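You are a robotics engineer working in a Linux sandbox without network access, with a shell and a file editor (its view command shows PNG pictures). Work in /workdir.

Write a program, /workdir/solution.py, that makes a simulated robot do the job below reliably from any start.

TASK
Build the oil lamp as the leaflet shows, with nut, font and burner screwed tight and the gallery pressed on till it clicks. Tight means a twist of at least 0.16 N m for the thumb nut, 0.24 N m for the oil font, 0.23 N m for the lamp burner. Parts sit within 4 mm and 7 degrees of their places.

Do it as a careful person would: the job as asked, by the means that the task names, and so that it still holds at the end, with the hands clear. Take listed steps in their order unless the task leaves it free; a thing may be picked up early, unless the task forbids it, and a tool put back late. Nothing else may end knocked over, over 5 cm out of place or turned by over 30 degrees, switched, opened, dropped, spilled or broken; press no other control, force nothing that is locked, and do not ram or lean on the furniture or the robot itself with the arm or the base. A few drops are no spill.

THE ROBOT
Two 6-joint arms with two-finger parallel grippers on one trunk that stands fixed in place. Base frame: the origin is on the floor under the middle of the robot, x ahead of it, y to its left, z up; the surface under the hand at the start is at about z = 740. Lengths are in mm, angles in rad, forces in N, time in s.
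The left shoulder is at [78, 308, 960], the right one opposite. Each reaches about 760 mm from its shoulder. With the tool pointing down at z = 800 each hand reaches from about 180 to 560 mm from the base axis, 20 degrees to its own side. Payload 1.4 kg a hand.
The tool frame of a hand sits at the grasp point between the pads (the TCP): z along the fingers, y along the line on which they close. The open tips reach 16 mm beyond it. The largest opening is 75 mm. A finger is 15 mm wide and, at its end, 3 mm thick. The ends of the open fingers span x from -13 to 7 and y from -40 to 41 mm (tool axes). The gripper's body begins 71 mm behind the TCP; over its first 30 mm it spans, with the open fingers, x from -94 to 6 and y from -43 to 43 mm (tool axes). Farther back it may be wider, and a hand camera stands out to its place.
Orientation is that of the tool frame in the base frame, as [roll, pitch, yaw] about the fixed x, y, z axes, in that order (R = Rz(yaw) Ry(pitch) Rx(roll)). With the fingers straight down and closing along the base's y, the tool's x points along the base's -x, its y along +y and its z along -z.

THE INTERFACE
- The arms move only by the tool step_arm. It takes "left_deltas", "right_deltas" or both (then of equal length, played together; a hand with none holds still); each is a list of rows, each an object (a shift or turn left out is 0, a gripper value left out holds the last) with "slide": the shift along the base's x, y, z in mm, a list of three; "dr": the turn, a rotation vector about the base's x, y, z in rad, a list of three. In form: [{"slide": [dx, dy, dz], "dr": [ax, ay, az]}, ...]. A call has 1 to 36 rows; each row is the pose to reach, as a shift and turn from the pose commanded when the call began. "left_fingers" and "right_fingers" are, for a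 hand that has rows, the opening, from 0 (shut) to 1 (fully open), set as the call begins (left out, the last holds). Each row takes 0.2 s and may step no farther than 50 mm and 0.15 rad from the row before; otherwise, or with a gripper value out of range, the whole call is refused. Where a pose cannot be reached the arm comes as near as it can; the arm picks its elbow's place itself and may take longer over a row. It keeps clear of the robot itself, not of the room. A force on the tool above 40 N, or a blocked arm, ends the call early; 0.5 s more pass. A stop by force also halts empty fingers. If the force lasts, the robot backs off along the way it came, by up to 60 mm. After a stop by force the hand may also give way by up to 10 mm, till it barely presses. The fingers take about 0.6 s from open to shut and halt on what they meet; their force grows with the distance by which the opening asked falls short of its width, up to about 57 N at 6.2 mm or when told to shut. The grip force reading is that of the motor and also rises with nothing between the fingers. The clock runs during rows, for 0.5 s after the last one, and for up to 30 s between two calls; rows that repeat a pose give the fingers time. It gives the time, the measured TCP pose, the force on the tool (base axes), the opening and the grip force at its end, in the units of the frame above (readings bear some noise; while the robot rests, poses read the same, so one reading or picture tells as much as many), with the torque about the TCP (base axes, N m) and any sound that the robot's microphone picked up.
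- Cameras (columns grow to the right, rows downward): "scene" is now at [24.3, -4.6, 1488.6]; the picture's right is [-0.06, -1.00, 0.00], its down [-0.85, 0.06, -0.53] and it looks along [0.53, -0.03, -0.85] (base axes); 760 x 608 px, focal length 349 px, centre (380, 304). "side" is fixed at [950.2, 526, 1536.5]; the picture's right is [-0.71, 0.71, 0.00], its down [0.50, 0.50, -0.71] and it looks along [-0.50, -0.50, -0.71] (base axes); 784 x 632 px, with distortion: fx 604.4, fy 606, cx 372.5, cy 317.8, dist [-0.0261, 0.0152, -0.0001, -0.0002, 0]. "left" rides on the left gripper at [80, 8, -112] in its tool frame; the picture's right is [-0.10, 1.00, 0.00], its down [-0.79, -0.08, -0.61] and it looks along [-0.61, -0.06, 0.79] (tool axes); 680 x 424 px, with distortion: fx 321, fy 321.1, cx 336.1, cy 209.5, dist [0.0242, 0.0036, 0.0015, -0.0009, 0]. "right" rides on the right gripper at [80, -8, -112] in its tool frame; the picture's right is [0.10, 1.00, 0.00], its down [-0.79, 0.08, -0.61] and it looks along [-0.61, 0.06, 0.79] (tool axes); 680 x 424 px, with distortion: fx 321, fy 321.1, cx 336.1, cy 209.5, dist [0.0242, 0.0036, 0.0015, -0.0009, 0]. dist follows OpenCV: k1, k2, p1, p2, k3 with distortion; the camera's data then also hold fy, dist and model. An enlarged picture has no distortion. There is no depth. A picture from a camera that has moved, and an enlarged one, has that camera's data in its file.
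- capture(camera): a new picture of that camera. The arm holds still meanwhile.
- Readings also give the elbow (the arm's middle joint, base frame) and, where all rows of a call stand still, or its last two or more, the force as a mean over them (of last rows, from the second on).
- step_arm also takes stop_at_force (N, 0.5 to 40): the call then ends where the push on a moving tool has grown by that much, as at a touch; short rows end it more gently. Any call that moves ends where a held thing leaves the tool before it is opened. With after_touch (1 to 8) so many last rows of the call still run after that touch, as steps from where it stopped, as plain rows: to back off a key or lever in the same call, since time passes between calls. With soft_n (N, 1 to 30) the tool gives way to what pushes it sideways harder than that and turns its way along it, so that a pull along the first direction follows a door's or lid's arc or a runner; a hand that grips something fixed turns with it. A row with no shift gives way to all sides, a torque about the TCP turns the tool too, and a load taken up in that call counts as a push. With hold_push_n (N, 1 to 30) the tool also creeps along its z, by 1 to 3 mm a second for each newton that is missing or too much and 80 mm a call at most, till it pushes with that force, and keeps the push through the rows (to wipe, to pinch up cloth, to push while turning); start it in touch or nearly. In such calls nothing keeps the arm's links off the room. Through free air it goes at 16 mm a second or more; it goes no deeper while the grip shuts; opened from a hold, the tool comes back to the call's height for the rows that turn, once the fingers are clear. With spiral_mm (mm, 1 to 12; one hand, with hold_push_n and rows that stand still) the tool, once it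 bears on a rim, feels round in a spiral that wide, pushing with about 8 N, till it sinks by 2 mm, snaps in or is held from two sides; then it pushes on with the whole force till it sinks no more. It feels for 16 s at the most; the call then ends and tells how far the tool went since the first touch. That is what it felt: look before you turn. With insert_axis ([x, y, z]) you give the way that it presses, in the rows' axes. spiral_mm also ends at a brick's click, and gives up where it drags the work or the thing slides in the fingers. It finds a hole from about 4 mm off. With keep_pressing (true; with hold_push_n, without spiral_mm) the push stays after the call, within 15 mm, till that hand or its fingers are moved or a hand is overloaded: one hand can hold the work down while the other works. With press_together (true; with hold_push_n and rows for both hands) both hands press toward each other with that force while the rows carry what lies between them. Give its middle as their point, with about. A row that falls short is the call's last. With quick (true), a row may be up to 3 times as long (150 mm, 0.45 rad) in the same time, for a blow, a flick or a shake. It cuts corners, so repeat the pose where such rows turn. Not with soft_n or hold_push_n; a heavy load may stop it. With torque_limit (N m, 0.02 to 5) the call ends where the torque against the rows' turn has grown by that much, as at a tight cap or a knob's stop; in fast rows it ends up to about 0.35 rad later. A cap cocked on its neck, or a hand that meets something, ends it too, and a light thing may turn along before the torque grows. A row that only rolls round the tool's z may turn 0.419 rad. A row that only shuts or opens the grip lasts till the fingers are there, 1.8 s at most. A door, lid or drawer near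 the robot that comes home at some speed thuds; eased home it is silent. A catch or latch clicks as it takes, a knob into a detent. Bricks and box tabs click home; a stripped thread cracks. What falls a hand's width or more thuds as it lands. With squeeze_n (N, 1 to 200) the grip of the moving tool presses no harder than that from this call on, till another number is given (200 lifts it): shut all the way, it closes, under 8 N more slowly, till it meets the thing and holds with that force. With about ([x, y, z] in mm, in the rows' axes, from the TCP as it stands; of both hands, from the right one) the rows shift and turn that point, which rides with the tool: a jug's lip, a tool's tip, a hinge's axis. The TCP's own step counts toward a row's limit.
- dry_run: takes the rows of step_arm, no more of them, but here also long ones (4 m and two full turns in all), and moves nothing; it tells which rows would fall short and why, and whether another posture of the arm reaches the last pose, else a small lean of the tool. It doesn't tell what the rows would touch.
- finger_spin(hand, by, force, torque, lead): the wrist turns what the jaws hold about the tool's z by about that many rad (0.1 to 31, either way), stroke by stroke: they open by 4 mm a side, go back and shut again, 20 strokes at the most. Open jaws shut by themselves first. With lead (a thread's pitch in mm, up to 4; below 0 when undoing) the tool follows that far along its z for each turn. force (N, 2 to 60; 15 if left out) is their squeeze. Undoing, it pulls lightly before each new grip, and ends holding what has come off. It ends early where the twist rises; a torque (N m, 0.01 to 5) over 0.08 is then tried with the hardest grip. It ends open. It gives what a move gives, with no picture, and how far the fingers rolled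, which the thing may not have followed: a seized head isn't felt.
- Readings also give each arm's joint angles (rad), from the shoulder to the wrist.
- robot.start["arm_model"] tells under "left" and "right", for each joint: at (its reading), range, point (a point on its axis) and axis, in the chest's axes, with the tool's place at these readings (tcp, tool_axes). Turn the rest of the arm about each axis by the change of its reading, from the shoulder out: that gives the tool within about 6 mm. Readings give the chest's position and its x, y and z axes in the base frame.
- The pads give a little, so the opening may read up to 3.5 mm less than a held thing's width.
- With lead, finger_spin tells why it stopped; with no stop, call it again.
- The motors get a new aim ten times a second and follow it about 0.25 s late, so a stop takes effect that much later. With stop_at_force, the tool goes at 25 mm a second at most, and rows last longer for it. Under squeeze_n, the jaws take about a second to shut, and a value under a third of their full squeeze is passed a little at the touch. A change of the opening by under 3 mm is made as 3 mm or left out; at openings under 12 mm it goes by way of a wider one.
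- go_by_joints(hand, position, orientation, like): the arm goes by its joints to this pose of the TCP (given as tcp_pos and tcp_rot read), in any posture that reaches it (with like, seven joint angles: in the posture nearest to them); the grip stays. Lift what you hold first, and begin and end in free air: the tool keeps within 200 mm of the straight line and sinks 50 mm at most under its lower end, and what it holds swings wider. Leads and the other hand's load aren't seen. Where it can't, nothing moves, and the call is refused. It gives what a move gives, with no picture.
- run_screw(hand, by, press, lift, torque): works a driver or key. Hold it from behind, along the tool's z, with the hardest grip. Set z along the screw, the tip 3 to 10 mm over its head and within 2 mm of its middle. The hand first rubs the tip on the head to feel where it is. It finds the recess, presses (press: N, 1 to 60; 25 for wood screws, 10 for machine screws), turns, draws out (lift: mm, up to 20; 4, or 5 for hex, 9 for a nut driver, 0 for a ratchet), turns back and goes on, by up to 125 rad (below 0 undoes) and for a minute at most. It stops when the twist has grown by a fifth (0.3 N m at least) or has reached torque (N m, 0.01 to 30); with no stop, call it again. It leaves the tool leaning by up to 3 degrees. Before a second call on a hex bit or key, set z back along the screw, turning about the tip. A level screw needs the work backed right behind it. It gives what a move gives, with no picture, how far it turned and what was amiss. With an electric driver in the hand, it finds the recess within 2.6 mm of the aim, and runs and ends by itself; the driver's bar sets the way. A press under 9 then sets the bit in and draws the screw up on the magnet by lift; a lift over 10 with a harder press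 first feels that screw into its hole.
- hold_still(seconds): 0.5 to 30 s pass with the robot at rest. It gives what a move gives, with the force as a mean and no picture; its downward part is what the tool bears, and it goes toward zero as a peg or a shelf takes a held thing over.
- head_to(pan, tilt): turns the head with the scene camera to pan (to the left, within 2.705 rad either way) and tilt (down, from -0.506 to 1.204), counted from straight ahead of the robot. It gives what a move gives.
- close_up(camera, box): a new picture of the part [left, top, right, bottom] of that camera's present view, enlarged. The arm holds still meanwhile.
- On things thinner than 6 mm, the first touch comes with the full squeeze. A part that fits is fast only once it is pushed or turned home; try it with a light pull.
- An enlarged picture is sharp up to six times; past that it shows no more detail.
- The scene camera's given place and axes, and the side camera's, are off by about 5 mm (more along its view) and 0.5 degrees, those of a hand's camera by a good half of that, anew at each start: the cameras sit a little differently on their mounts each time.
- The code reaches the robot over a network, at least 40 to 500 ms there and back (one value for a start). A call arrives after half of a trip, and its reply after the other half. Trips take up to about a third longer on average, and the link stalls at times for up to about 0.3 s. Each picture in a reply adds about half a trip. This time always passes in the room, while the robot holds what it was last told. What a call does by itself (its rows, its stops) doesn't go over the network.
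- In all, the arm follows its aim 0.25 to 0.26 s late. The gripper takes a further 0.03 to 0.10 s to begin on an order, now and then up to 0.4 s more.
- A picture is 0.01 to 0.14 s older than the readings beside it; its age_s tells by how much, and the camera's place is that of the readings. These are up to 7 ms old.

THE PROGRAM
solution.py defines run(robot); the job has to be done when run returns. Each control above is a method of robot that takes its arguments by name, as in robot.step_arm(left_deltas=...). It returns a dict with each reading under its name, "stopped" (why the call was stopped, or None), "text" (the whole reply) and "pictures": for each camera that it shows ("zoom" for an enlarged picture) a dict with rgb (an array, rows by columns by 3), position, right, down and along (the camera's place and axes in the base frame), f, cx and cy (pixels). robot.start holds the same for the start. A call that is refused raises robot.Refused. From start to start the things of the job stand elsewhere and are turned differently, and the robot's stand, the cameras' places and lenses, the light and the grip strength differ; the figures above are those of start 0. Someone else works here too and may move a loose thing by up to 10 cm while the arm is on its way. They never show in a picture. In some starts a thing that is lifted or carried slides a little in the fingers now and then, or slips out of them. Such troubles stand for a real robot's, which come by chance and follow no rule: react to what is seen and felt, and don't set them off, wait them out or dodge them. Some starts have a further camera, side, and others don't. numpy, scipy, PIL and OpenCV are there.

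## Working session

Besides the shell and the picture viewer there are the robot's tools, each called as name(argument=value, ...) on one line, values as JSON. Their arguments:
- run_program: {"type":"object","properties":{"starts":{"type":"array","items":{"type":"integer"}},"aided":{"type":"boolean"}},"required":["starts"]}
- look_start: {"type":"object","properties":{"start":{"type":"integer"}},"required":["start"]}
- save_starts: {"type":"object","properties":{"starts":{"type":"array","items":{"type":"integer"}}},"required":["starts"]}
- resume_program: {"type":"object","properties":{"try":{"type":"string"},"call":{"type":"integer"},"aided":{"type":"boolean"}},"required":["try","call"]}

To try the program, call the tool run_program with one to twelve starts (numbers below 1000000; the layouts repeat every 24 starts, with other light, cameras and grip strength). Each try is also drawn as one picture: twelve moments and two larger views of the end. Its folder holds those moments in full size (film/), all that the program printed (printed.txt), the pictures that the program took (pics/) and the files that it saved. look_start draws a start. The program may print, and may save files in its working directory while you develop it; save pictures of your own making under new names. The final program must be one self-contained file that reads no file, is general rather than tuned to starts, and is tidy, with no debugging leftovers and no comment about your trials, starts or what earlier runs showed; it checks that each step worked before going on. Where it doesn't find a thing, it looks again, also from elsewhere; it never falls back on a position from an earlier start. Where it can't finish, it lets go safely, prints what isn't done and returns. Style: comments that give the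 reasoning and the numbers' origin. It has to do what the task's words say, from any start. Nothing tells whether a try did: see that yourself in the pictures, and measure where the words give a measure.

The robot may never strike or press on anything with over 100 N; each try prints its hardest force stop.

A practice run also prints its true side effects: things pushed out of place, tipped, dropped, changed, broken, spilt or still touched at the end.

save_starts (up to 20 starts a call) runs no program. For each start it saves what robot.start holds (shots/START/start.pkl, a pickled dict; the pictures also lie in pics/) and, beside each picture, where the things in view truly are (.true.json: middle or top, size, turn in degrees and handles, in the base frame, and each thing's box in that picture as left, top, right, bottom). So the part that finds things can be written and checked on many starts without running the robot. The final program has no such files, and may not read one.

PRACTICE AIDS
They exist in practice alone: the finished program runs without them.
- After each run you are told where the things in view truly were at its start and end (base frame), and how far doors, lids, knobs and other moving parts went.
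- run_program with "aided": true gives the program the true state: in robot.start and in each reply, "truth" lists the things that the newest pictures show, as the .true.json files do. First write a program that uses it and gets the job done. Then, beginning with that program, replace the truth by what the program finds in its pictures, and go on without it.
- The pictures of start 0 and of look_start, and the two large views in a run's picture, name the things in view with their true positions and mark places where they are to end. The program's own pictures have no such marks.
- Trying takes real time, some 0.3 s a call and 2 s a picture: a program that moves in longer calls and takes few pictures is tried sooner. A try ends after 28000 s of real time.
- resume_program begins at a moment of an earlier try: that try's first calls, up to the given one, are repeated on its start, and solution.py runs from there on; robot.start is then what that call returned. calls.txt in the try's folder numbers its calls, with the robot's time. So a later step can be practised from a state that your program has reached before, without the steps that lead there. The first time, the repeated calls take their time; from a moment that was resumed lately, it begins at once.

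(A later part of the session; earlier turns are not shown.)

```bash
cd /workdir; cat dev/kin.py dev/vis.py dev/parts.py
```

```text
import numpy as np
from scipy.spatial.transform import Rotation
np.set_printoptions(precision=2,suppress=True,linewidth=170)
SIDE={'left':1,'right':-1}
def rot(v): return Rotation.from_rotvec(v).as_matrix()
def logr(R): return Rotation.from_matrix(R).as_rotvec()
def rx(a): c,s=np.cos(a),np.sin(a); return np.array([[1,0,0],[0,c,-s],[0,s,c]])
def ry(a): c,s=np.cos(a),np.sin(a); return np.array([[c,0,s],[0,1,0],[-s,0,c]])
def rz(a): c,s=np.cos(a),np.sin(a); return np.array([[c,-s,0],[s,c,0],[0,0,1]])
def pose(R,p):
    T=np.eye(4); T[:3,:3]=R; T[:3,3]=p; return T
def inv(T): return pose(T[:3,:3].T,-T[:3,:3].T@T[:3,3])
WRIST=np.array([-44.,0,-166.3]); FORE=np.hypot(245,60); BEND=np.arctan2(60,245)
LO=np.array([-2.58,-1.536,0.035,-1.536,-1.536,-2.059]); HI=np.array([2.58,2.059,3.054,1.536,1.536,2.059])
def fk(h,q,full=False):
    Z=rz(q[0]); p0=np.array([60,300*SIDE[h],960.]); p1=p0+Z@[20,0,0]
    p2=p1+Z@ry(q[1])@[0,0,264]; p3=p2+Z@ry(q[1]+q[2])@[-60,0,245]
    R3=Z@ry(q[1]+q[2]+q[3]); p4=p3+R3@[0,0,74]; R=R3@rx(q[4])@rz(q[5])
    T=pose(R,p4-R@WRIST)
    if full: return T,np.array([p0,p1,p2,p3,p4,p4]),np.array([[0,0,1],Z[:,1],Z[:,1],Z[:,1],R3[:,0],R[:,2]])
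    return T
def ik(h,T):
    R=T[:3,:3]; W=T[:3,3]+R@WRIST-[60,300*SIDE[h],960.]
    q0=np.arctan2(W[1],W[0]); M=rz(-q0)@R
    q4=np.arcsin(np.clip(-M[1,2],-1,1)); ph=np.arctan2(M[0,2],M[2,2])%(2*np.pi); q5=np.arctan2(M[1,0],M[1,1])
    a=np.hypot(W[0],W[1])-20-74*np.sin(ph); b=W[2]-74*np.cos(ph)
    c=(a*a+b*b-264**2-FORE**2)/(2*264*FORE)
    if abs(c)>1: return None
    e=np.arccos(c); q1=np.arctan2(a,b)-np.arctan2(FORE*np.sin(e),264+FORE*c)
    return np.array([q0,q1,e+BEND,ph-q1-e-BEND,q4,q5])
def ok(q,m=0.04): return q is not None and (q>LO+m).all() and (q<HI-m).all() and q[2]>BEND+0.15
def read(r,h): return pose(Rotation.from_euler('xyz',r[h+'_tcp_rot']).as_matrix(),r[h+'_tcp_pos'])
def readq(r,h):
    j=np.array(r[h+'_joint angles']); s=-SIDE[h]
    return np.array([s*j[0],j[1],j[3],j[4],s*(j[5]-np.pi/2),s*j[6]])
def strip(r): return {k:v for k,v in r.items() if k!='text'}
class Arm:
    def __init__(s,robot,h): s.robot=robot; s.h=h; s.cmd=read(robot.start,h); s.r=robot.start
    def rows(s,Ts): return [{'slide':(T[:3,3]-s.cmd[:3,3]).tolist(),'dr':logr(T[:3,:3]@s.cmd[:3,:3].T).tolist()} for T in Ts]
    def send(s,Ts,**kw):
        for i in range(0,len(Ts),36):
            c=Ts[i:i+36]; s.r=s.robot.step_arm(**{s.h+'_deltas':s.rows(c)},**kw); s.cmd=c[-1]
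            if s.r['stopped']: print('STOP',s.r['stopped'])
        return s.r
    def line(s,T,v=35,w=0.12,**kw):
        d=T[:3,3]-s.cmd[:3,3]; a=logr(T[:3,:3]@s.cmd[:3,:3].T); n=max(1,int(np.ceil(max(np.linalg.norm(d)/v,np.linalg.norm(a)/w))))
        return s.send([pose(rot(a*t)@s.cmd[:3,:3],s.cmd[:3,3]+d*t) for t in np.arange(1,n+1)/n],**kw)
    def joints(s,q,v=35,w=0.12,**kw):
        q0=ik(s.h,s.cmd); n=1
        while True:
            Ts=[fk(s.h,q0+(q-q0)*t) for t in np.arange(n+1)/n]
            if all(np.linalg.norm(a[:3,3]-b[:3,3])<v and np.linalg.norm(logr(a[:3,:3]@b[:3,:3].T))<w for a,b in zip(Ts,Ts[1:])): break
            n+=1
        return s.send(Ts[1:],**kw)
import numpy as np, cv2
from kin import *
cv2.setNumThreads(1)
def unit(v): return v/np.maximum(np.linalg.norm(v,axis=-1,keepdims=True),1e-9)
def apply(T,X): return X@T[:3,:3].T+T[:3,3]

class Turned:
    """outline: (r,z) counter-clockwise; a third entry 0 marks a smooth corner"""
    def __init__(s,outline):
        s.outline=outline
        s.p=np.array([v[:2] for v in outline],float); s.sharp=np.array([len(v)<3 or v[2]>0 for v in outline])&(s.p[:,0]>0.01)
        s.d=np.roll(s.p,-1,0)-s.p; s.n=unit(np.c_[s.d[:,1],-s.d[:,0]]); s.vn=unit(s.n+np.roll(s.n,1,0))
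        s.real=s.p[:,0]+s.d[:,0]/2>0.01
        s.radius=s.p[:,0].max(); s.height=s.p[:,1].max(); s.centre=np.array([0,0,(s.height+s.p[:,1].min())/2]); s.reach=np.linalg.norm(s.p-s.centre[1:],axis=1).max()
    def edges(s,eye,step):
        X,Tn,Nn,tag=[],[],[],[]
        rho,az=np.hypot(eye[0],eye[1]),np.arctan2(eye[1],eye[0])
        for i,(r,z) in enumerate(s.p):
            if r>0.01:
                n=max(12,int(2*np.pi*r/step)); a=az+(np.arange(n)+0.5)*2*np.pi/n
                toward=np.c_[rho*np.cos(a-az)-r,np.full(n,eye[2]-z)]
                f0,f1=toward@s.n[i-1]>0,toward@s.n[i]>0
                a=a[(f0|f1) if s.sharp[i] else (f0!=f1)]
                c,sn=np.cos(a),np.sin(a); o=np.ones(len(a))
                X.append(np.c_[r*c,r*sn,z*o]); Tn.append(np.c_[-sn,c,0*o]); Nn.append(np.c_[s.vn[i,0]*c,s.vn[i,0]*sn,s.vn[i,1]*o]); tag.append(i*o)
            nr,nz=s.n[i]
            if s.real[i] and abs(nr)*rho>1e-6:
                k=(nr*r-nz*(eye[2]-z))/(nr*rho)
                if abs(k)<1:
                    n=max(1,int(round(np.linalg.norm(s.d[i])/step))); t=(np.arange(n)+0.5)/n; q=s.p[i]+t[:,None]*s.d[i]; o=np.ones((n,1)); u=unit(s.d[i])
                    for a in (az+np.arccos(k),az-np.arccos(k)):
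                        c,sn=np.cos(a),np.sin(a)
                        X.append(np.c_[q[:,0]*c,q[:,0]*sn,q[:,1]]); Tn.append(o*[u[0]*c,u[0]*sn,u[1]]); Nn.append(o*[nr*c,nr*sn,nz]); tag.append(i+t)
        return np.vstack(X),np.vstack(Tn),np.vstack(Nn),np.concatenate(tag)
    def hides(s,X,eye):
        D=eye-X; p,d,n=s.p[s.real],s.d[s.real],s.n[s.real]
        A=(D[:,0]**2+D[:,1]**2)[:,None]; B=(X[:,0]*D[:,0]+X[:,1]*D[:,1])[:,None]; C=(X[:,0]**2+X[:,1]**2)[:,None]
        e=(n*p).sum(1)-n[:,1]*X[:,2:]; g=-n[:,1]*D[:,2:]; m=n[:,0]**2
        a,b,c=m*A-g*g,m*B-e*g,m*C-e*e
        disc=np.where(m<1e-9,0,b*b-a*c); root=np.sqrt(np.abs(disc)); a=np.where(np.abs(a)<1e-9,1e-9,a); hit=np.zeros(len(X),bool)
        for t in ((-b+root)/a,(-b-root)/a):
            r=np.sqrt(np.abs(A*t*t+2*B*t+C))-p[:,0]; z=X[:,2:]+t*D[:,2:]-p[:,1]
            along=(r*d[:,0]+z*d[:,1])/(d*d).sum(1)
            hit|=((disc>=0)&(t>0)&(t<1)&(along>=0)&(along<=1)&(np.abs(r*n[:,0]+z*n[:,1])<0.05)).any(1)
        return hit

class Hull:
    def __init__(s,points):
        from scipy.spatial import ConvexHull
        s.v=np.array(points,float); h=ConvexHull(s.v); s.eq=h.equations
        s.lines=[]
        for i,tri in enumerate(h.simplices):
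            for k,j in enumerate(h.neighbors[i]):
                if j>i and s.eq[i,:3]@s.eq[j,:3]<0.95: s.lines.append((s.v[tri[k-1]],s.v[tri[k-2]],unit(s.eq[i,:3]+s.eq[j,:3])))
        s.radius=np.hypot(s.v[:,0],s.v[:,1]).max(); s.height=s.v[:,2].max(); s.centre=(s.v.min(0)+s.v.max(0))/2; s.reach=np.linalg.norm(s.v-s.centre,axis=1).max()
    def edges(s,eye,step):
        X,Tn,Nn,tag=[],[],[],[]
        for i,(a,b,nn) in enumerate(s.lines):
            n=max(1,int(np.linalg.norm(b-a)/step)); t=(np.arange(n)[:,None]+0.5)/n
            X.append(a+t*(b-a)); Tn.append(0*t+unit(b-a)); Nn.append(0*t+nn); tag.append(np.full(n,-1.))
        return np.vstack(X),np.vstack(Tn),np.vstack(Nn),np.concatenate(tag)
    def hides(s,X,eye):
        out=X@s.eq[:,:3].T+s.eq[:,3]; rate=(eye-X)@s.eq[:,:3].T; rate=np.where(np.abs(rate)<1e-9,1e-9,rate); t=-out/rate
        return np.where(rate<0,t,0).max(1).clip(0)<np.where(rate>0,t,1).min(1).clip(None,1)
def box(sx,sy,z0,z1): return Hull([[x*sx/2,y*sy/2,z] for x in(-1,1) for y in(-1,1) for z in(z0,z1)])

class View:
    def __init__(s,pic):
        s.T=pose(Rotation.from_matrix(np.array([pic['right'],pic['down'],pic['along']]).T).as_matrix(),pic['position'])
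        s.f=pic['f']; s.fy=pic.get('fy',s.f); s.c=np.array([pic['cx'],pic['cy']])-0.5; rgb=np.ascontiguousarray(pic['rgb'])
        if 'dist' in pic:
            K=np.array([[s.f,0,s.c[0]],[0,s.fy,s.c[1]],[0,0,1]]); rgb=cv2.undistort(rgb,K,np.array(pic['dist'],float))
        s.rgb=rgb; s.size=np.array(rgb.shape[1::-1]); s._g=None
    def project(s,Xc): return Xc[...,:2]/np.maximum(Xc[...,2:],1)*[s.f,s.fy]+s.c
    def ray(s,uv): 
        d=(np.asarray(uv,float)-s.c)/[s.f,s.fy]; return np.concatenate([d,np.ones(d.shape[:-1]+(1,))],-1)
    @property
    def grad(s):
        if s._g is None:
            im=cv2.GaussianBlur(np.log(s.rgb.astype(np.float32)+40),(0,0),0.9)
            s._g=[cv2.Sobel(im,-1,1,0,scale=1/8),cv2.Sobel(im,-1,0,1,scale=1/8)]
            s.noise=max(float(np.median(np.linalg.norm(s._g[0][::3,::3],axis=2))),0.002)
        return s._g

def outline(view,pieces,T,others=(),spacing=4.0,most=400):
    """pieces: [(shape,pose in the thing's frame)], T: thing in camera frame; others: [(shape, pose in camera frame)]"""
    Xs,Ts,Ns,tags=[],[],[],[]
    step=spacing*max(np.linalg.norm(T[:3,3]),60)/view.f
    for k,(sh,P) in enumerate(pieces):
        X,t,n,tag=sh.edges(inv(T@P)[:3,3],step); Xs.append(apply(P,X)); Ts.append(t@P[:3,:3].T); Ns.append(n@P[:3,:3].T); tags.append(np.c_[np.full(len(X),k),tag])
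    X,t,n,tag=map(np.vstack,(Xs,Ts,Ns,tags))
    Xc=apply(T,X); uv=view.project(Xc); keep=(Xc[:,2]>20)&(uv>4).all(1)&(uv<view.size-5).all(1)
    idx=np.flatnonzero(keep); idx=idx[::len(idx)//(2*most)+1]
    for sh,P in [(sh,T@P) for sh,P in pieces]+list(others):
        if len(idx):
            Q=inv(P); idx=idx[~sh.hides(apply(Q@T,X[idx]+0.15*n[idx]),Q[:3,3])]
    X,t,tag,uv=X[idx],t[idx],tag[idx],uv[idx]
    d=unit(view.project(apply(T,X+0.05*t))-uv)
    return X,uv,np.c_[d[:,1],-d[:,0]],tag

def strength(view,uv,nrm,offs):
    P=(uv[:,None]+offs[None,:,None]*nrm[:,None]).astype(np.float32)
    gx,gy=[cv2.remap(g,P[...,0],P[...,1],cv2.INTER_LINEAR,borderMode=cv2.BORDER_CONSTANT) for g in view.grad]
    nx,ny=nrm[:,0,None,None],nrm[:,1,None,None]
    across=np.linalg.norm(gx*nx+gy*ny,axis=2); along=np.linalg.norm(gy*nx-gx*ny,axis=2)
    return across/view.noise,along/view.noise

def find_edges(view,uv,nrm,reach):
    offs=np.arange(-np.ceil(reach)-1,np.ceil(reach)+1.1); g,al=strength(view,uv,nrm,offs)
    l,m,r=g[:,:-2],g[:,1:-1],g[:,2:]
    peak=(m>l)&(m>=r)&(m>2.2)&(al[:,1:-1]<0.45*m+0.7)
    at=offs[1:-1]+0.5*(l-r)/np.minimum(l-2*m+r,-1e-6)
    w=np.where(peak,m/(m+4),0)
    return np.where(peak,at,0),w

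def jac(view,T,X,nrm):
    """edge offset per twist (rotation about, shift of the thing's origin, camera axes)"""
    Xc=apply(T,X); iz=1/Xc[:,2:]; a=nrm*[view.f,view.fy]*iz; g=np.c_[a,-(a*Xc[:,:2]*iz).sum(1)]
    return np.c_[np.cross(Xc-T[:3,3],g),g]
def nudge(T,x): return pose(rot(x[:3])@T[:3,:3],T[:3,3]+x[3:])
def twist(T,T0): return np.r_[logr(T[:3,:3]@T0[:3,:3].T),T[:3,3]-T0[:3,3]]

def shift_search(view,uv,nrm,reach,blur=1.0):
    """score of the outline for every shift within reach px"""
    reach=int(reach); lo=np.floor(uv.min(0)).astype(int)-reach-1; hi=np.ceil(uv.max(0)).astype(int)+reach+2
    def crop(g):
        o=np.zeros((hi[1]-lo[1],hi[0]-lo[0],3),np.float32); a=np.maximum(lo,0); b=np.minimum(hi,view.size)
        o[a[1]-lo[1]:b[1]-lo[1],a[0]-lo[0]:b[0]-lo[0]]=g[a[1]:b[1],a[0]:b[0]]; return o/view.noise
    gx,gy=map(crop,view.grad); xx,xy,yy=(gx*gx).sum(2),(gx*gy).sum(2),(gy*gy).sum(2); tot=xx+yy
    bins=np.round(np.arctan2(nrm[:,1],nrm[:,0])/np.pi*12).astype(int)%12; S=np.zeros((2*reach+1,)*2,np.float32); q=np.round(uv).astype(int)-lo-reach
    for b in np.unique(bins):
        c,s=np.cos(b*np.pi/12),np.sin(b*np.pi/12); m=((c*c*xx+2*c*s*xy+s*s*yy)/(tot+9))**4
        m=cv2.GaussianBlur(m.astype(np.float32),(0,0),blur)
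        for x,y in q[bins==b]: S+=m[y:y+2*reach+1,x:x+2*reach+1]
    return S/len(uv)

def draw(view,items,scale=2,crop=None):
    im=cv2.resize(view.rgb,None,fx=scale,fy=scale,interpolation=cv2.INTER_CUBIC)
    for uv,col in items:
        for u in uv: cv2.circle(im,tuple(np.round(((u+0.5)*scale-0.5)*16).astype(int).tolist()),12,col,-1,cv2.LINE_AA,4)
    return im
from vis import *
I=np.eye(4)
O={
'dome':[[(4.5,0),(28,0),(28,8.8),(20.2,16),(11,19.5,0),(4.5,20)]],
'black':[[(4.5,0),(10,0,0),(17,2),(17,12),(10,14,0),(4.5,14)]],
'stem':[[(4.5,0),(13.4,0),(19.9,7.1,0),(19.9,17.8,0),(11.5,32.2,0),(13.1,38),(4.5,38)]],
'ring':[[(4.5,0),(8,0,0),(14,2),(14,10),(8,12,0),(4.5,12)]],
'bead':[[(4.5,0),(12.1,0),(18.7,6.2),(18.7,17.8),(12.1,24),(4.5,24)]],
'cup':[[(4.5,0),(13,0),(25,6.7),(25,14.1),(4.5,14.1)]],
'nut':[[(4.4,0),(14,0),(14,12),(4.4,12)]],
'font':[[(0,0),(17.3,0),(17.3,5),(30.8,13.2,0),(33.2,17.4,0),(36,27.4),(33.2,36.8,0),(30.6,42.8,0),(21.4,50,0),(13.5,50),(13.5,71),(12.6,72),(9.4,72),(9.4,60),(0,60)]],
'holder':[[(14.2,0),(21.2,0),(21.2,11.8),(14.2,11.8)],[(52.2,15.2),(62.8,15.2),(62.8,25.7),(61.1,25.7),(58.8,17.7),(52.2,17.7)]],
'burner':[[(0,0),(19.7,0),(19.7,16.2),(6,16.2),(6,39),(5.3,41.5),(4.1,41.5),(4.1,20),(0,20)]],
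'wick':[[(6.5,0),(9.1,0),(9.1,24),(6.5,24)]],
'gallery':[[(10,0),(24.2,0),(24.2,22),(22.6,22),(22.6,8),(10,8)]],
'spreader':[[(0,0),(2.7,0),(2.7,13.3),(7,13.3),(7,25.5),(9.1,25.5),(9.1,27.5),(0,27.5)]],
'chimney':[[(17.7,0),(19.7,0),(19.7,14,0),(22.5,26,0),(22.5,34.5,0),(15.9,57,0),(15.9,112.2),(13.8,112.2),(13.8,57,0),(17.7,14,0)]],
'shade':[[(54,0),(57.2,0),(57.2,11.3),(52.4,32.1,0),(41.2,51.3,0),(29.1,61),(29.1,76),(25.9,76),(25.9,58),(54,11.3,0)]],
'crown':[[(22.1,0),(24.5,0),(24.5,7),(29.8,7),(29.8,19),(27.3,19)]],
}
PARTS={k:[(Turned(o),I) for o in v] for k,v in O.items()}
PARTS['base']=[(box(130,130,0,20),I),(Turned([(0,20),(4,20),(4,165),(2,168),(0,168)]),I)]
def bar(a,b,r):
    a,b=np.array(a,float),np.array(b,float); L=np.linalg.norm(b-a); z=(b-a)/L; y=unit(np.cross(z,[0,0,1])); return Turned([(0,0),(r,0),(r,L),(0,L)]),pose(np.c_[np.cross(y,z),y,z],a)
PARTS['holder']+=[(sh,pose(rz(k*np.pi/2+np.pi/4),0)@P) for k in range(4) for sh,P in (bar((21,0,6),(39,0,6),1.5),bar((39,0,6),(53,0,15),1.5))]
PARTS['burner']+=[bar((19.7,0,8),(29.5,0,8),1.3),bar((29.5,0,8),(32.3,0,8),5.2)]
NAME={'lamp base':'base','foot dome':'dome','black ring':'black','lamp stem':'stem','brass ring':'ring','glass bead':'bead','brass cup':'cup','shade holder':'holder','round wick':'wick','flame spreader':'spreader','glass chimney':'chimney','lamp shade':'shade','shade crown':'crown','thumb nut':'nut','oil font':'font','lamp burner':'burner'}
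def truth(r):
    return {NAME[t['name']]:pose(rz(np.radians(t['yaw'])),[t['centre'][0],t['centre'][1],t['foot_top_z'][0]]) for t in r['truth'] if t['name'] in NAME}
def loadpic(f):
    import json; from PIL import Image
    p=json.load(open(f[:-4]+'.json')); p['rgb']=np.array(Image.open(f).convert('RGB')); return p
def save(name,ims,cols,w=None,h=None):
    from PIL import Image
    w=w or max(i.shape[1] for i in ims); h=h or max(i.shape[0] for i in ims)
    o=Image.new('RGB',(w*cols,h*((len(ims)+cols-1)//cols)))
    for k,i in enumerate(ims):
        s=min(w/i.shape[1],h/i.shape[0]); o.paste(Image.fromarray(i).resize((int(i.shape[1]*s),int(i.shape[0]*s)),Image.LANCZOS),((k%cols)*w,(k//cols)*h))
    o.save('/workdir/pics/'+name+'.png')
def cropdraw(v,uv,size=300,pad=8,col=(255,0,0)):
    c=(uv.min(0)+uv.max(0))/2; r=(uv.max(0)-uv.min(0)).max()/2+pad; s=size/(2*r)
    M=np.array([[s,0,size/2-s*c[0]],[0,s,size/2-s*c[1]]]); im=cv2.warpAffine(v.rgb,M,(size,size),flags=cv2.INTER_CUBIC)
    for u in uv@M[:,:2].T+M[:,2]: cv2.circle(im,tuple(np.round(u*16).astype(int).tolist()),11,col,-1,cv2.LINE_AA,4)
    return im

def finger_mask(v):
    return None
def locate_camera(v,things,T0,srot=0.05,spos=8.,rng=np.random.default_rng(0),mask=None):
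    """offline: camera pose from known things"""
    items=[]
    for n,P in things.items():
        if n in('chimney','spreader'): continue
        Tc=inv(T0)@P
        if Tc[2,3]<60: continue
        c=v.project(apply(Tc,np.array([0,0,10.])))
        if (c<0).any() or (c>v.size).any(): continue
        X,uv,nr,tag=outline(v,PARTS[n],Tc,most=60)
        if len(uv)<15: continue
        R=int(v.f*(3*srot+3*spos/Tc[2,3])*0.7)+5
        S=shift_search(v,uv,nr,R,1.5); S=np.maximum(S-np.median(S)-0.08,0)**2
        items.append((X.mean(0),P,S,R,v.project(apply(Tc,X.mean(0)))))
    if len(items)<3: return None
    sig=np.r_[[srot]*3,[spos]*3]; H=rng.normal(size=(20000,6))*sig
    for it,(k,sc) in enumerate(((17,.25),(9,.12),(5,.06),(3,.03),(1,.01))):
        Rs=Rotation.from_rotvec(H[:,:3]).as_matrix()@T0[:3,:3]; ps=T0[:3,3]+H[:,3:]; tot=-0.002*((H/sig)**2).sum(1)
        for x,P,S,R,u0 in items:
            Sd=cv2.dilate(S,np.ones((k,k),np.uint8)); u=v.project(np.einsum('nij,ni->nj',Rs,apply(P,x)-ps))-u0+R
            u=np.round(u).astype(int); g=((u>=0)&(u<=2*R)).all(1); tot[g]+=Sd[u[g,1],u[g,0]]
        top=H[np.argsort(-tot)[:100]]; H=np.r_[top,np.repeat(top,80,0)+rng.normal(size=(8000,6))*sig*sc]
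    T=nudge(T0,top[0])
    for reach in (4,3,2,1.5,1.2,1,1):
        A=[];b=[];N=0;cnt=0
        for n,P in things.items():
            if n in('chimney',): continue
            Tc=inv(T)@P
            if Tc[2,3]<60: continue
            X,uv,nr,tag=outline(v,PARTS[n],Tc,most=100,spacing=3)
            if mask is not None and len(uv): g=~mask[np.round(uv[:,1]).astype(int),np.round(uv[:,0]).astype(int)]; X,uv,nr=X[g],uv[g],nr[g]
            if len(uv)<10: continue
            at,w=find_edges(v,uv,nr,2*reach); w=w*np.exp(-0.5*(at/reach)**2); k=w.argmax(1); i=np.arange(len(k)); at,w=at[i,k],w[i,k]
            Xc=apply(Tc,X); g=jac(v,Tc,X,nr)[:,3:]; gw=g@T[:3,:3].T; Xw=apply(P,X)-T[:3,3]
            J=-np.c_[np.cross(Xw,gw),gw]; ww=np.sqrt(w/max(1,len(w)/40))
            A.append(J*ww[:,None]); b.append(at*ww); cnt+=(w>0.3).mean()>0.5
        A=np.vstack(A); b=np.concatenate(b); Hs=A.T@A+np.diag(1/sig**2); T=nudge(T,np.linalg.solve(Hs,A.T@b))
    return T,Hs,cnt
```

```bash
cd /workdir; cat dev/world.py dev/plan.py
```

```text
from parts import *
TABLE=740.
DEG=np.pi/180
MOUNT={'left':pose(rot([-0.4965,-0.5475,1.602]),[80.05,7.7,-111.1]),'right':pose(rot([-0.5338,-0.4842,1.4154]),[80.1,-7.7,-111.0])}
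def move_by(x): return pose(rot(x[:3]),x[3:])
def shift(x,y=0,z=0): return pose(np.eye(3),[x,y,z] if np.isscalar(x) else x)
def about(p,R=np.eye(3)):
    """spatial twist per [turn about p, shift], both in axes R"""
    B=np.zeros((6,6)); B[:3,:3]=R; B[3:,3:]=R; B[3:,:3]=np.cross(p,R.T).T; return B
def weight_torque(P,A,T):
    coms=np.array([P[0],(P[1]+P[2])/2,(P[2]+P[3])/2,(P[3]+P[4])/2,P[4],apply(T,np.array([-30,0,-110.]))]); m=np.array([0,1.2,.9,.45,.4,.8])
    return np.array([np.cross(m[j:]@(coms[j:]-P[j]),[0,0,-9.81e-3])@A[j] for j in range(6)])
# arm state: offsets 0:6, sag 6:12, play 12:18, drift 18:24, base 24:30, mount 30:36
ARM0=np.r_[np.zeros(6),np.array([0,.05,.05,.3,.9,0])*DEG,np.array([.11,0,0,0,.05,.04])*DEG,np.zeros(6),0,-0.8*DEG,0,0,0,0,np.zeros(6)]
DRIFT=np.array([.05,.03,.04,.06,.07,.06])*DEG
ARMS=np.r_[np.array([1.5,1,1,2.5,2.5,2.5])*DEG,np.array([0,.03,.06,.2,.5,0])*DEG,np.array([.04,.02,.02,.02,.04,.03])*DEG,DRIFT,.5*DEG,.6*DEG,0,10,10,4,[.3*DEG]*3,[3]*3]
class Thing:
    def __init__(s,name,pieces,T,parent): s.name,s.pieces,s.T,s.parent=name,pieces,T,parent; s.support=0
class World:
    def __init__(s):
        s.P=np.zeros((0,0)); s.at={}; s.things={}; s.arm={h:ARM0.copy() for h in SIDE}; s.head=np.zeros(6); s.head_at=np.array([24,0,1488.])
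        s.q={h:None for h in SIDE}; s.lag={h:np.zeros(6) for h in SIDE}; s.width={h:75. for h in SIDE}
        for h in SIDE: s.reset(h,ARMS)
        s.reset('scene',[.6*DEG]*3+[7]*3)
    def reset(s,key,sigma):
        if key not in s.at:
            n=len(s.P); s.at[key]=slice(n,n+len(sigma)); s.P=np.pad(s.P,(0,len(sigma)))
        k=s.at[key]; s.P[k,:]=0; s.P[:,k]=0; s.P[k,k]=np.diag(np.square(sigma))
    def loosen(s,key,sigma): k=s.at[key]; s.P[k,k]+=np.diag(np.square(sigma))
    def put(s,name,T,sigma,parent=None):
        """T in the world; sigma in the thing's own axes"""
        s.things[name]=Thing(name,PARTS[name],T if parent is None else inv(s.frame(parent)[0])@T,parent); s.reset(name,sigma)
    def moved(s,h,q):
        if s.q[h] is not None:
            d=q-s.q[h]; s.lag[h]=np.clip(s.lag[h]-d/0.002,-1,1)
            keep=np.exp(-np.abs(d)/0.05-np.linalg.norm(d)/0.5); k=np.arange(18,24); s.arm[h][k]*=keep; k=k+s.at[h].start
            s.P[k,:]*=keep[:,None]; s.P[:,k]*=keep; s.P[k,k]+=(1-keep**2)*DRIFT**2
        s.q[h]=q
    def base(s,h):
        p=np.array([60,300*SIDE[h],920.]); return shift(p)@move_by(s.arm[h][24:30])@shift(-p)
    def joint_error(s,h,q,lag=0):
        a=s.arm[h]; T,P,A=fk(h,q+a[:6],True); g=weight_torque(P,A,T)
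        return a[:6]+a[6:12]*g+a[12:18]*lag+a[18:24],g
    def tool(s,h):
        e,g=s.joint_error(h,s.q[h],s.lag[h]); T,P,A=fk(h,s.q[h]+e,True); B=s.base(h); P=apply(B,P); A=A@B[:3,:3].T
        S=np.c_[A,np.cross(P,A)].T; J=np.zeros((6,len(s.P))); J[:,s.at[h]][:,:30]=np.c_[S,S*g,S*s.lag[h],S,about(P[0]-[0,0,40])]
        return B@T,J
    def reading_for(s,h,T,lag=0):
        q=ik(h,inv(s.base(h))@T)
        return None if q is None else q-s.joint_error(h,q-s.arm[h][:6],lag)[0]
    def frame(s,key):
        if key is None: return np.eye(4),np.zeros((6,len(s.P)))
        if key in SIDE: return s.tool(key)
        t=s.things[key]; T,J=s.frame(t.parent); T=T@t.T; J[:,s.at[key]]=about(T[:3,3],T[:3,:3]); return T,J
    def camera(s,view):
        if view.name=='scene':
            T=nudge(view.T,s.head); J=np.zeros((6,len(s.P))); J[:,s.at['scene']]=about(T[:3,3]); return T,J
        T,J=s.tool(view.name); T=T@MOUNT[view.name]@move_by(s.arm[view.name][30:]); J[:,s.at[view.name]][:,30:]=about(T[:3,3],T[:3,:3]); return T,J
    def values(s): return {h:a.copy() for h,a in s.arm.items()},s.head.copy(),{n:t.T for n,t in s.things.items()}
    def set(s,values,dx):
        arm,head,things=values; s.head=head+dx[s.at['scene']]
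        for h in SIDE: s.arm[h]=arm[h]+dx[s.at[h]]
        for n,T in things.items(): s.things[n].T=T@move_by(dx[s.at[n]])
    def scene_of(s,view,names):
        """for each thing: pose in the camera, twist Jacobian (about the thing's origin, camera axes)"""
        C,Jc=s.camera(view); Ci=inv(C); out={}
        for n in names:
            T,J=s.frame(n); out[n]=Ci@T,np.linalg.solve(about(T[:3,3],C[:3,:3]),J-Jc)
        return out
    def blockers(s,view):
        Ci=inv(s.camera(view)[0]); out=[]
        for n,t in s.things.items():
            if n!='chimney': T=Ci@s.frame(n)[0]; out+=[(n,sh,T@P) for sh,P in t.pieces]
        for h in SIDE:
            if s.q[h] is not None: T=Ci@s.tool(h)[0]; out+=[(h,sh,T@P) for sh,P in hand_pieces(s.width[h])]
        return out
    def outlines(s,view,names,most):
        B=s.blockers(view); ball=np.array([np.r_[apply(T,sh.centre),sh.reach] for n,sh,T in B]); dist=np.linalg.norm(ball[:,:3],axis=1); out={}
        for n,(T,J) in s.scene_of(view,names).items():
            cs=np.array([np.r_[apply(T@P,sh.centre),sh.reach] for sh,P in s.things[n].pieces]); c=cs[:,:3].mean(0); r=(np.linalg.norm(cs[:,:3]-c,axis=1)+cs[:,3]).max(); d=np.linalg.norm(c)
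            if c[2]<20 or (np.abs(view.project(c)-view.size/2)>view.size/2+1.5*r*view.f/c[2]).any(): continue
            near=(np.arccos(np.clip(ball[:,:3]@c/dist/d,-1,1))<np.arcsin(np.minimum(1,ball[:,3]/dist))+np.arcsin(min(1,r/d)))|(ball[:,3]>dist)
            X,uv,nrm,tag=outline(view,s.things[n].pieces,T,[b[1:] for b,k in zip(B,near) if k and b[0]!=n],most=most)
            if len(X)>=14: out[n]=(T,J,X,uv,nrm,tag)
        return out
    def solve(s,rows,dx):
        """rows: (H,r) whitened, linearised at dx"""
        H=np.vstack([a for a,b in rows]); r=np.concatenate([b for a,b in rows])+H@dx
        PH=s.P@H.T; S=H@PH+np.eye(len(r)); K=np.linalg.solve(S,PH.T).T
        return K@r,K,H,r@np.linalg.solve(S,r)
    def coarse(s,view,names):
        O=s.outlines(view,names,60); names=list(O); Hs=[]; maps=[]; peaks=[]
        if not names: return []
        for n in names:
            T,J,X,uv,nrm,tag=O[n]; c=X.mean(0); Hs.append(jac(view,T,np.array([c,c]),np.eye(2))@J)
            C=Hs[-1]@s.P@Hs[-1].T; R=int(min(3.2*np.sqrt(np.diag(C).max())+4,160))
            S=shift_search(view,uv,nrm,R,1.3); S=(S-np.median(S))*min(1,len(uv)/50)**.5
            y,x=np.nonzero((S==cv2.dilate(S,np.ones((7,7),np.uint8)))&(S>0.5*S.max())&(S>0.1)); k=np.argsort(-S[y,x])[:25]
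            peaks.append((np.c_[x,y][k]-R,S[y,x][k]))
        H=np.vstack(Hs); C0=H@s.P@H.T+np.diag(np.repeat([1.5+0.02*np.ptp(O[n][3],axis=0).max() for n in names],2)**2); best=(-1,[])
        seeds=sorted([(-v[j],i,j) for i,(p,v) in enumerate(peaks) for j in range(min(3,len(v)))])[:20]; order=np.argsort([-v.max(initial=0) for p,v in peaks])
        for _,first,pick in seeds:
            m=np.zeros(len(H)); C=C0.copy(); total=0; got=[]
            for i in [first]+[i for i in order if i!=first]:
                p,v=peaks[i]; k=slice(2*i,2*i+2); Ci=np.linalg.inv(C[k,k]); d=p-m[k]; chi=np.einsum('ij,jk,ik->i',d,Ci,d); gain=np.where(chi<16,v-0.012*chi,-1)
                if not len(v): continue
                j=pick if i==first else gain.argmax()
                if gain[j]<0.1: continue
                total+=gain[j]**2; got.append((i,p[j])); K=C[:,k]@Ci; m=m+K@d[j]; C=C-K@C[k,:]
            if total>best[0]: best=(total,got)
        return [(names[i],Hs[i]/1.5,p/1.5) for i,p in best[1]]
    def observe(s,view,names=None,need=()):
        names=list(s.things) if names is None else names; start=s.values(); dx=np.zeros(len(s.P))
        got=s.coarse(view,names)
        if not got: return {}
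        rows=[g[1:] for g in got]; dx=s.solve(rows,dx)[0]; s.set(start,dx); names=[g[0] for g in got]
        for reach in (5,3.5,2.5,1.8,1.3,1.):
            rows={}; support={}
            for n,(T,J,X,uv,nrm,tag) in s.outlines(view,names,150).items():
                tol=max(reach,0.12*view.f/T[2,3])
                at,w=find_edges(view,uv,nrm,2.2*tol); w=w*np.exp(-0.5*(at/tol)**2); k=w.argmax(1); i=np.arange(len(k)); at,w=at[i,k],w[i,k]
                support[n]=(w>0.25).mean()
                if support[n]<0.3: continue
                A=jac(view,T,X,nrm); w=w/(max(0.6,0.5*tol)**2*max(1,len(w)/60)); info=(A.T*w)@A+np.diag([0.1]*3+[1e-5]*3)
                step=np.linalg.solve(info,(A.T*w)@at)
                depth=T[2,3]; floor=np.r_[[0.002]*3,0.08,0.08,0.1+0.002*depth]
                W=np.linalg.inv(np.linalg.cholesky(np.linalg.inv(info)+np.diag(floor**2))); rows[n]=(W@J,W@step)
            if not rows: s.set(start,0*dx); return {}
            dx,K,H,chi=s.solve(list(rows.values()),dx); s.set(start,dx)
        if any(n not in rows for n in need): s.set(start,0*dx); return {}
        s.P=s.P-K@H@s.P; s.P=(s.P+s.P.T)/2; s.chi=chi/len(rows)
        return {n:support[n] for n in rows}
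    def sigma(s,a,b,point=None):
        Ta,Ja=s.frame(a); J=np.linalg.solve(about(Ta[:3,3] if point is None else point),Ja-s.frame(b)[1]); return np.sqrt(np.diag(J@s.P@J.T).clip(0))
FINGER=Hull([[x,y,z] for z,t,xs in((16,3.5,(7,-5)),(-18,11,(7,-30)),(-62,25,(7,-62))) for x in xs for y in(0,t)])
BODY=Hull([[x,y,z] for x in(-94,6) for y in(-43,43) for z in(-62,-88)])
def hand_pieces(w):
    return [(FINGER,shift(0,w/2,0)),(FINGER,shift(0,-w/2,0)@np.diag([1,-1,1,1.])),(BODY,I)]
def view_of(W,pic,name):
    v=View(pic); v.name=name
    if name in SIDE:
        q=ik(name,v.T@inv(MOUNT[name])); W.moved(name,q)
    return v
def overlay(W,v,names=None):
    im=v.rgb.copy()
    for n,o in W.outlines(v,names or list(W.things),300).items():
        for u in o[3]: cv2.circle(im,tuple(np.round(u*16).astype(int).tolist()),9,(255,0,0),-1,cv2.LINE_AA,4)
    return im
from world import *
def between(A,B,t): return pose(rot(t*logr(B[:3,:3]@A[:3,:3].T))@A[:3,:3],A[:3,3]+t*(B[:3,3]-A[:3,3]))
def lean(az,tilt): return rz(az)@ry(np.pi-tilt)
def heading(h,p): return np.arctan2(p[1]-300*SIDE[h],p[0]-60)
def up(dz): return shift(0,0,dz)
def finger_balls():
    out=[]
    for z in (14.2,9,4,-2,-9,-17,-26,-36,-47,-58):
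        r=np.interp(z,[-62,-18,16],[25,11,3.5])/2; back=np.interp(z,[-50,-40,-30,-18,0,16],[-90,-60,-45,-30,-15,-5])
        out+=[(x,r,z,r) for x in np.linspace(back+r,7-r,int((7-back)/max(5,1.7*r))+1)]
    return np.array(out)
FINGER_BALLS=finger_balls()
BODY_BALLS=np.array([(x,y,-84,15) for x in np.linspace(-81,-7,6) for y in np.linspace(-30,30,5)]+[(-44,0,z,34) for z in(-115,-140,-166)]+[(x,0,-105-0.17*x,11) for x in range(0,80,15)])
def hand_balls(h,width):
    f=FINGER_BALLS+[0,width/2,0,0]
    return np.vstack([f,f*[1,-1,1,1],BODY_BALLS,np.r_[MOUNT[h][:3,3]+[7,0,-10],20]])
def arm_balls(h,q):
    P=fk(h,q,True)[1]
    return np.array([np.r_[P[i]+t*(P[i+1]-P[i]),40] for i,ts in((1,(0,.25,.5,.75)),(2,(0,.2,.4,.6,.8)),(3,(0,.5))) for t in ts])
def slices(outline):
    p=np.array([v[:2] for v in outline],float); p=(p+np.linspace(0,1,60)[:,None,None]*(np.roll(p,-1,0)-p)).reshape(-1,2)
    z=np.linspace(p[:,1].min(),p[:,1].max(),int(np.ptp(p[:,1]))+1); r=[p[(p[:,1]>a+1e-6)&(p[:,1]<b-1e-6),0].max(initial=0) for a,b in zip(z,z[1:])]
    out=[]; i=0
    for j in range(1,len(r)+1):
        if j==len(r) or np.ptp(r[i:j+1])>3.5: out.append((0,0,(z[i]+z[j])/2,max(r[i:j]),(z[j]-z[i])/2)); i=j
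    return out
SOLID={n:np.array(slices(o[0])) for n,o in O.items()}
SOLID['holder']=np.array(slices(O['holder'][0])+[(58*np.cos(a),58*np.sin(a),20.5,6,5.5) for a in np.arange(40)*np.pi/20])
SOLID['holder']=np.vstack([SOLID['holder'],[(r*np.cos(a),r*np.sin(a),6+max(0,r-39)*0.64,2.5,2.5) for a in np.pi/4+np.arange(4)*np.pi/2 for r in range(23,54,4)]])
SOLID['burner']=np.vstack([SOLID['burner'],[(22,0,8,2,2),(26,0,8,2,2),(31,0,8,2,5.2),(31,3.5,8,2,4),(31,-3.5,8,2,4)]])
SOLID['base']=np.array([(x,y,10,23,10) for x in(-49,-16,16,49) for y in(-49,-16,16,49)]+[(0,0,94,4,74)])
def drums(name,T):
    """upright cylinders (x,y,z,radius,half height) that enclose a thing at T"""
    d=SOLID[name]; c=abs(T[2,2]); s=np.sqrt(max(0,1-c*c))
    return np.c_[apply(T,d[:,:3]),d[:,3]+d[:,4]*s,d[:,4]*c+d[:,3]*s]
def load_balls(name,T):
    out=[]
    for x,y,z,r,hh in SOLID[name]:
        k=min(r,5); a=np.arange(n:=int(2*np.pi*(r-k)/14)+1)*2*np.pi/n
        out+=[np.c_[x+(r-k)*np.cos(a),y+(r-k)*np.sin(a),np.full(n,zz),np.full(n,k)] for zz in (np.linspace(z-hh+k,z+hh-k,int(hh/5)+1) if hh>k else [z])]
    b=np.vstack(out); return np.c_[apply(T,b[:,:3]),b[:,3]]
def moved_balls(T,b): return np.c_[apply(T,b[:,:3]),b[:,3]]
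def gap(balls,D,table=True):
    lo,hi=(balls[:,:3]-balls[:,3:]).min(0)-30,(balls[:,:3]+balls[:,3:]).max(0)+30; best=lo[2]+30-TABLE if table else 30.
    e=D[:,[3,3,4]]; D=D[((D[:,:3]+e>lo)&(D[:,:3]-e<hi)).all(1)]
    if not len(D): return min(best,30.)
    dr=np.hypot(balls[:,:1]-D[:,0],balls[:,1:2]-D[:,1])-D[:,3]; dz=np.abs(balls[:,2:3]-D[:,2])-D[:,4]
    d=np.hypot(np.maximum(dr,0),np.maximum(dz,0))+np.minimum(np.maximum(dr,dz),0)-balls[:,3:]
    return min(best,d.min(),30.)
# grip height on the part, half width there, place in the fingers (tool z), squeeze
GRIP={'dome':(7.5,28,10.5,20),'black':(7.5,17,10.5,15),'stem':(13,20,7,15),'ring':(7.5,14,10.5,15),'bead':(12,18.7,8,15),'cup':(10,25,10,15),'nut':(7.5,14,10.5,30),
 'font':(62,13.5,8,30),'holder':(8,21.2,10.5,200),'burner':(10,19.7,9,200),'wick':(16,9.1,9,8),'gallery':(14,24.2,8,200),'spreader':(25,9.1,9,10),'chimney':(90,15.9,0,200),'shade':(69,29.1,9,200),'crown':(13.5,29.8,9,200),'base':(135,4,0,200)}
SEAT={'dome':20,'black':40,'stem':54,'ring':92,'bead':104,'cup':128,'nut':143,'font':156,'holder':206,'burner':218,'wick':234,'gallery':234,'spreader':245,'chimney':241,'shade':223.7,'crown':292.7}
ORDER=list(SEAT)
def grasp(name,T,az,tilt):
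    z,r,deep,_=GRIP[name]; R=lean(az,tilt); return pose(R,apply(T,np.array([0,0,z]))-R@[1,0,deep])
def meets_trunk(balls):
    x,y,z,r=balls.T; y=np.abs(y); r=r+29; r[-1]-=4
    shelf=np.linalg.norm(np.maximum([x-150,y-430,z-830],0),axis=0); pedestal=np.hypot(np.maximum(np.hypot(x-60,y-300)-55,0),np.maximum(z-1010,0))
    return (np.minimum(np.minimum(shelf,pedestal),np.hypot(x,y)-40)<r).any()
class Space:
    """what one arm has to keep clear of"""
    def __init__(s,W,h,skip=(),extra=()):
        s.W,s.h=W,h; other=[o for o in SIDE if o!=h][0]; D=[drums(n,W.frame(n)[0]) for n in W.things if n not in skip and W.things[n].parent!=h]+list(extra)
        b=np.vstack([moved_balls(W.tool(other)[0],hand_balls(other,W.width[other])[::4]),moved_balls(W.tool(other)[0],BODY_BALLS[::2]),arm_balls(other,W.q[other])])
        s.D=np.vstack(D+[np.c_[b[:,:3],b[:,3]+15,b[:,3]+15]]); s.base=W.base(h); s.err=W.joint_error(h,W.q[h])[0]
    def room_q(s,q,balls,table=True):
        if meets_trunk(moved_balls(fk(s.h,q),balls)): return -99
        q=q+s.err; return min(gap(moved_balls(s.base@fk(s.h,q),balls),s.D,table),gap(moved_balls(s.base,arm_balls(s.h,q)),s.D))
    def joints(s,T):
        q=ik(s.h,inv(s.base)@T); return None if q is None else q-s.err
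    def room(s,Ts,balls,margin=0.05):
        qs=[s.joints(T) for T in Ts]
        if not all(ok(q,margin) for q in qs): return -99
        low=np.inf
        for q in qs:
            low=min(low,s.room_q(q,balls,False),moved_balls(s.base@fk(s.h,q+s.err),balls[-1:])[0,2]-balls[-1,3]-TABLE+3)
            if low<0: break
        return low
    def free(s,a,b,balls,margin,ends):
        n=int(np.abs((b-a)*[650,550,450,280,200,130]).sum()/16)+2
        for t in sorted(np.linspace(0,1,n),key=lambda t:(t*7.3)%1):
            q=a+t*(b-a); need=min([margin]+[g-1+0.005*margin*np.abs((q-e)*[650,550,450,280,200,130]).sum() for e,g in ends])
            if s.room_q(q,balls)<need: return False
        return True
    def route(s,a,b,balls,margin=18):
        ends=[(q,s.room_q(q,balls)) for q in(a,b)]; seen={}
        def escapes(q):
            T=fk(s.h,q); out=[q]; back=np.array([-np.cos(q[0]),-np.sin(q[0]),0])
            for dz,dr in((40,0),(90,0),(150,0),(60,60),(130,70),(200,90),(0,90),(40,150),(140,170),(260,160),(200,260)):
                for t in(0,.3,.6):
                    v=ik(s.h,pose(rot(np.cross(back,[0,0,-1])*t)@T[:3,:3],T[:3,3]+[0,0,dz]+dr*back))
                    if ok(v): out.append(v); break
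            return out
        A,B=escapes(a),escapes(b); length=lambda p,q:np.linalg.norm((p-q)*[500,400,300,200,150,80])+30*(p is not q)
        def edge(p,q):
            k=(id(p),id(q))
            if k not in seen: seen[k]=p is q or s.free(p,q,balls,margin,ends)
            return seen[k]
        for p,q in sorted([(p,q) for p in A for q in B],key=lambda x:length(a,x[0])+length(*x)+length(x[1],b)):
            if edge(a,p) and edge(q,b) and edge(p,q): return [v for v,w in zip((p,q,b),(a,p,q)) if v is not w]
```

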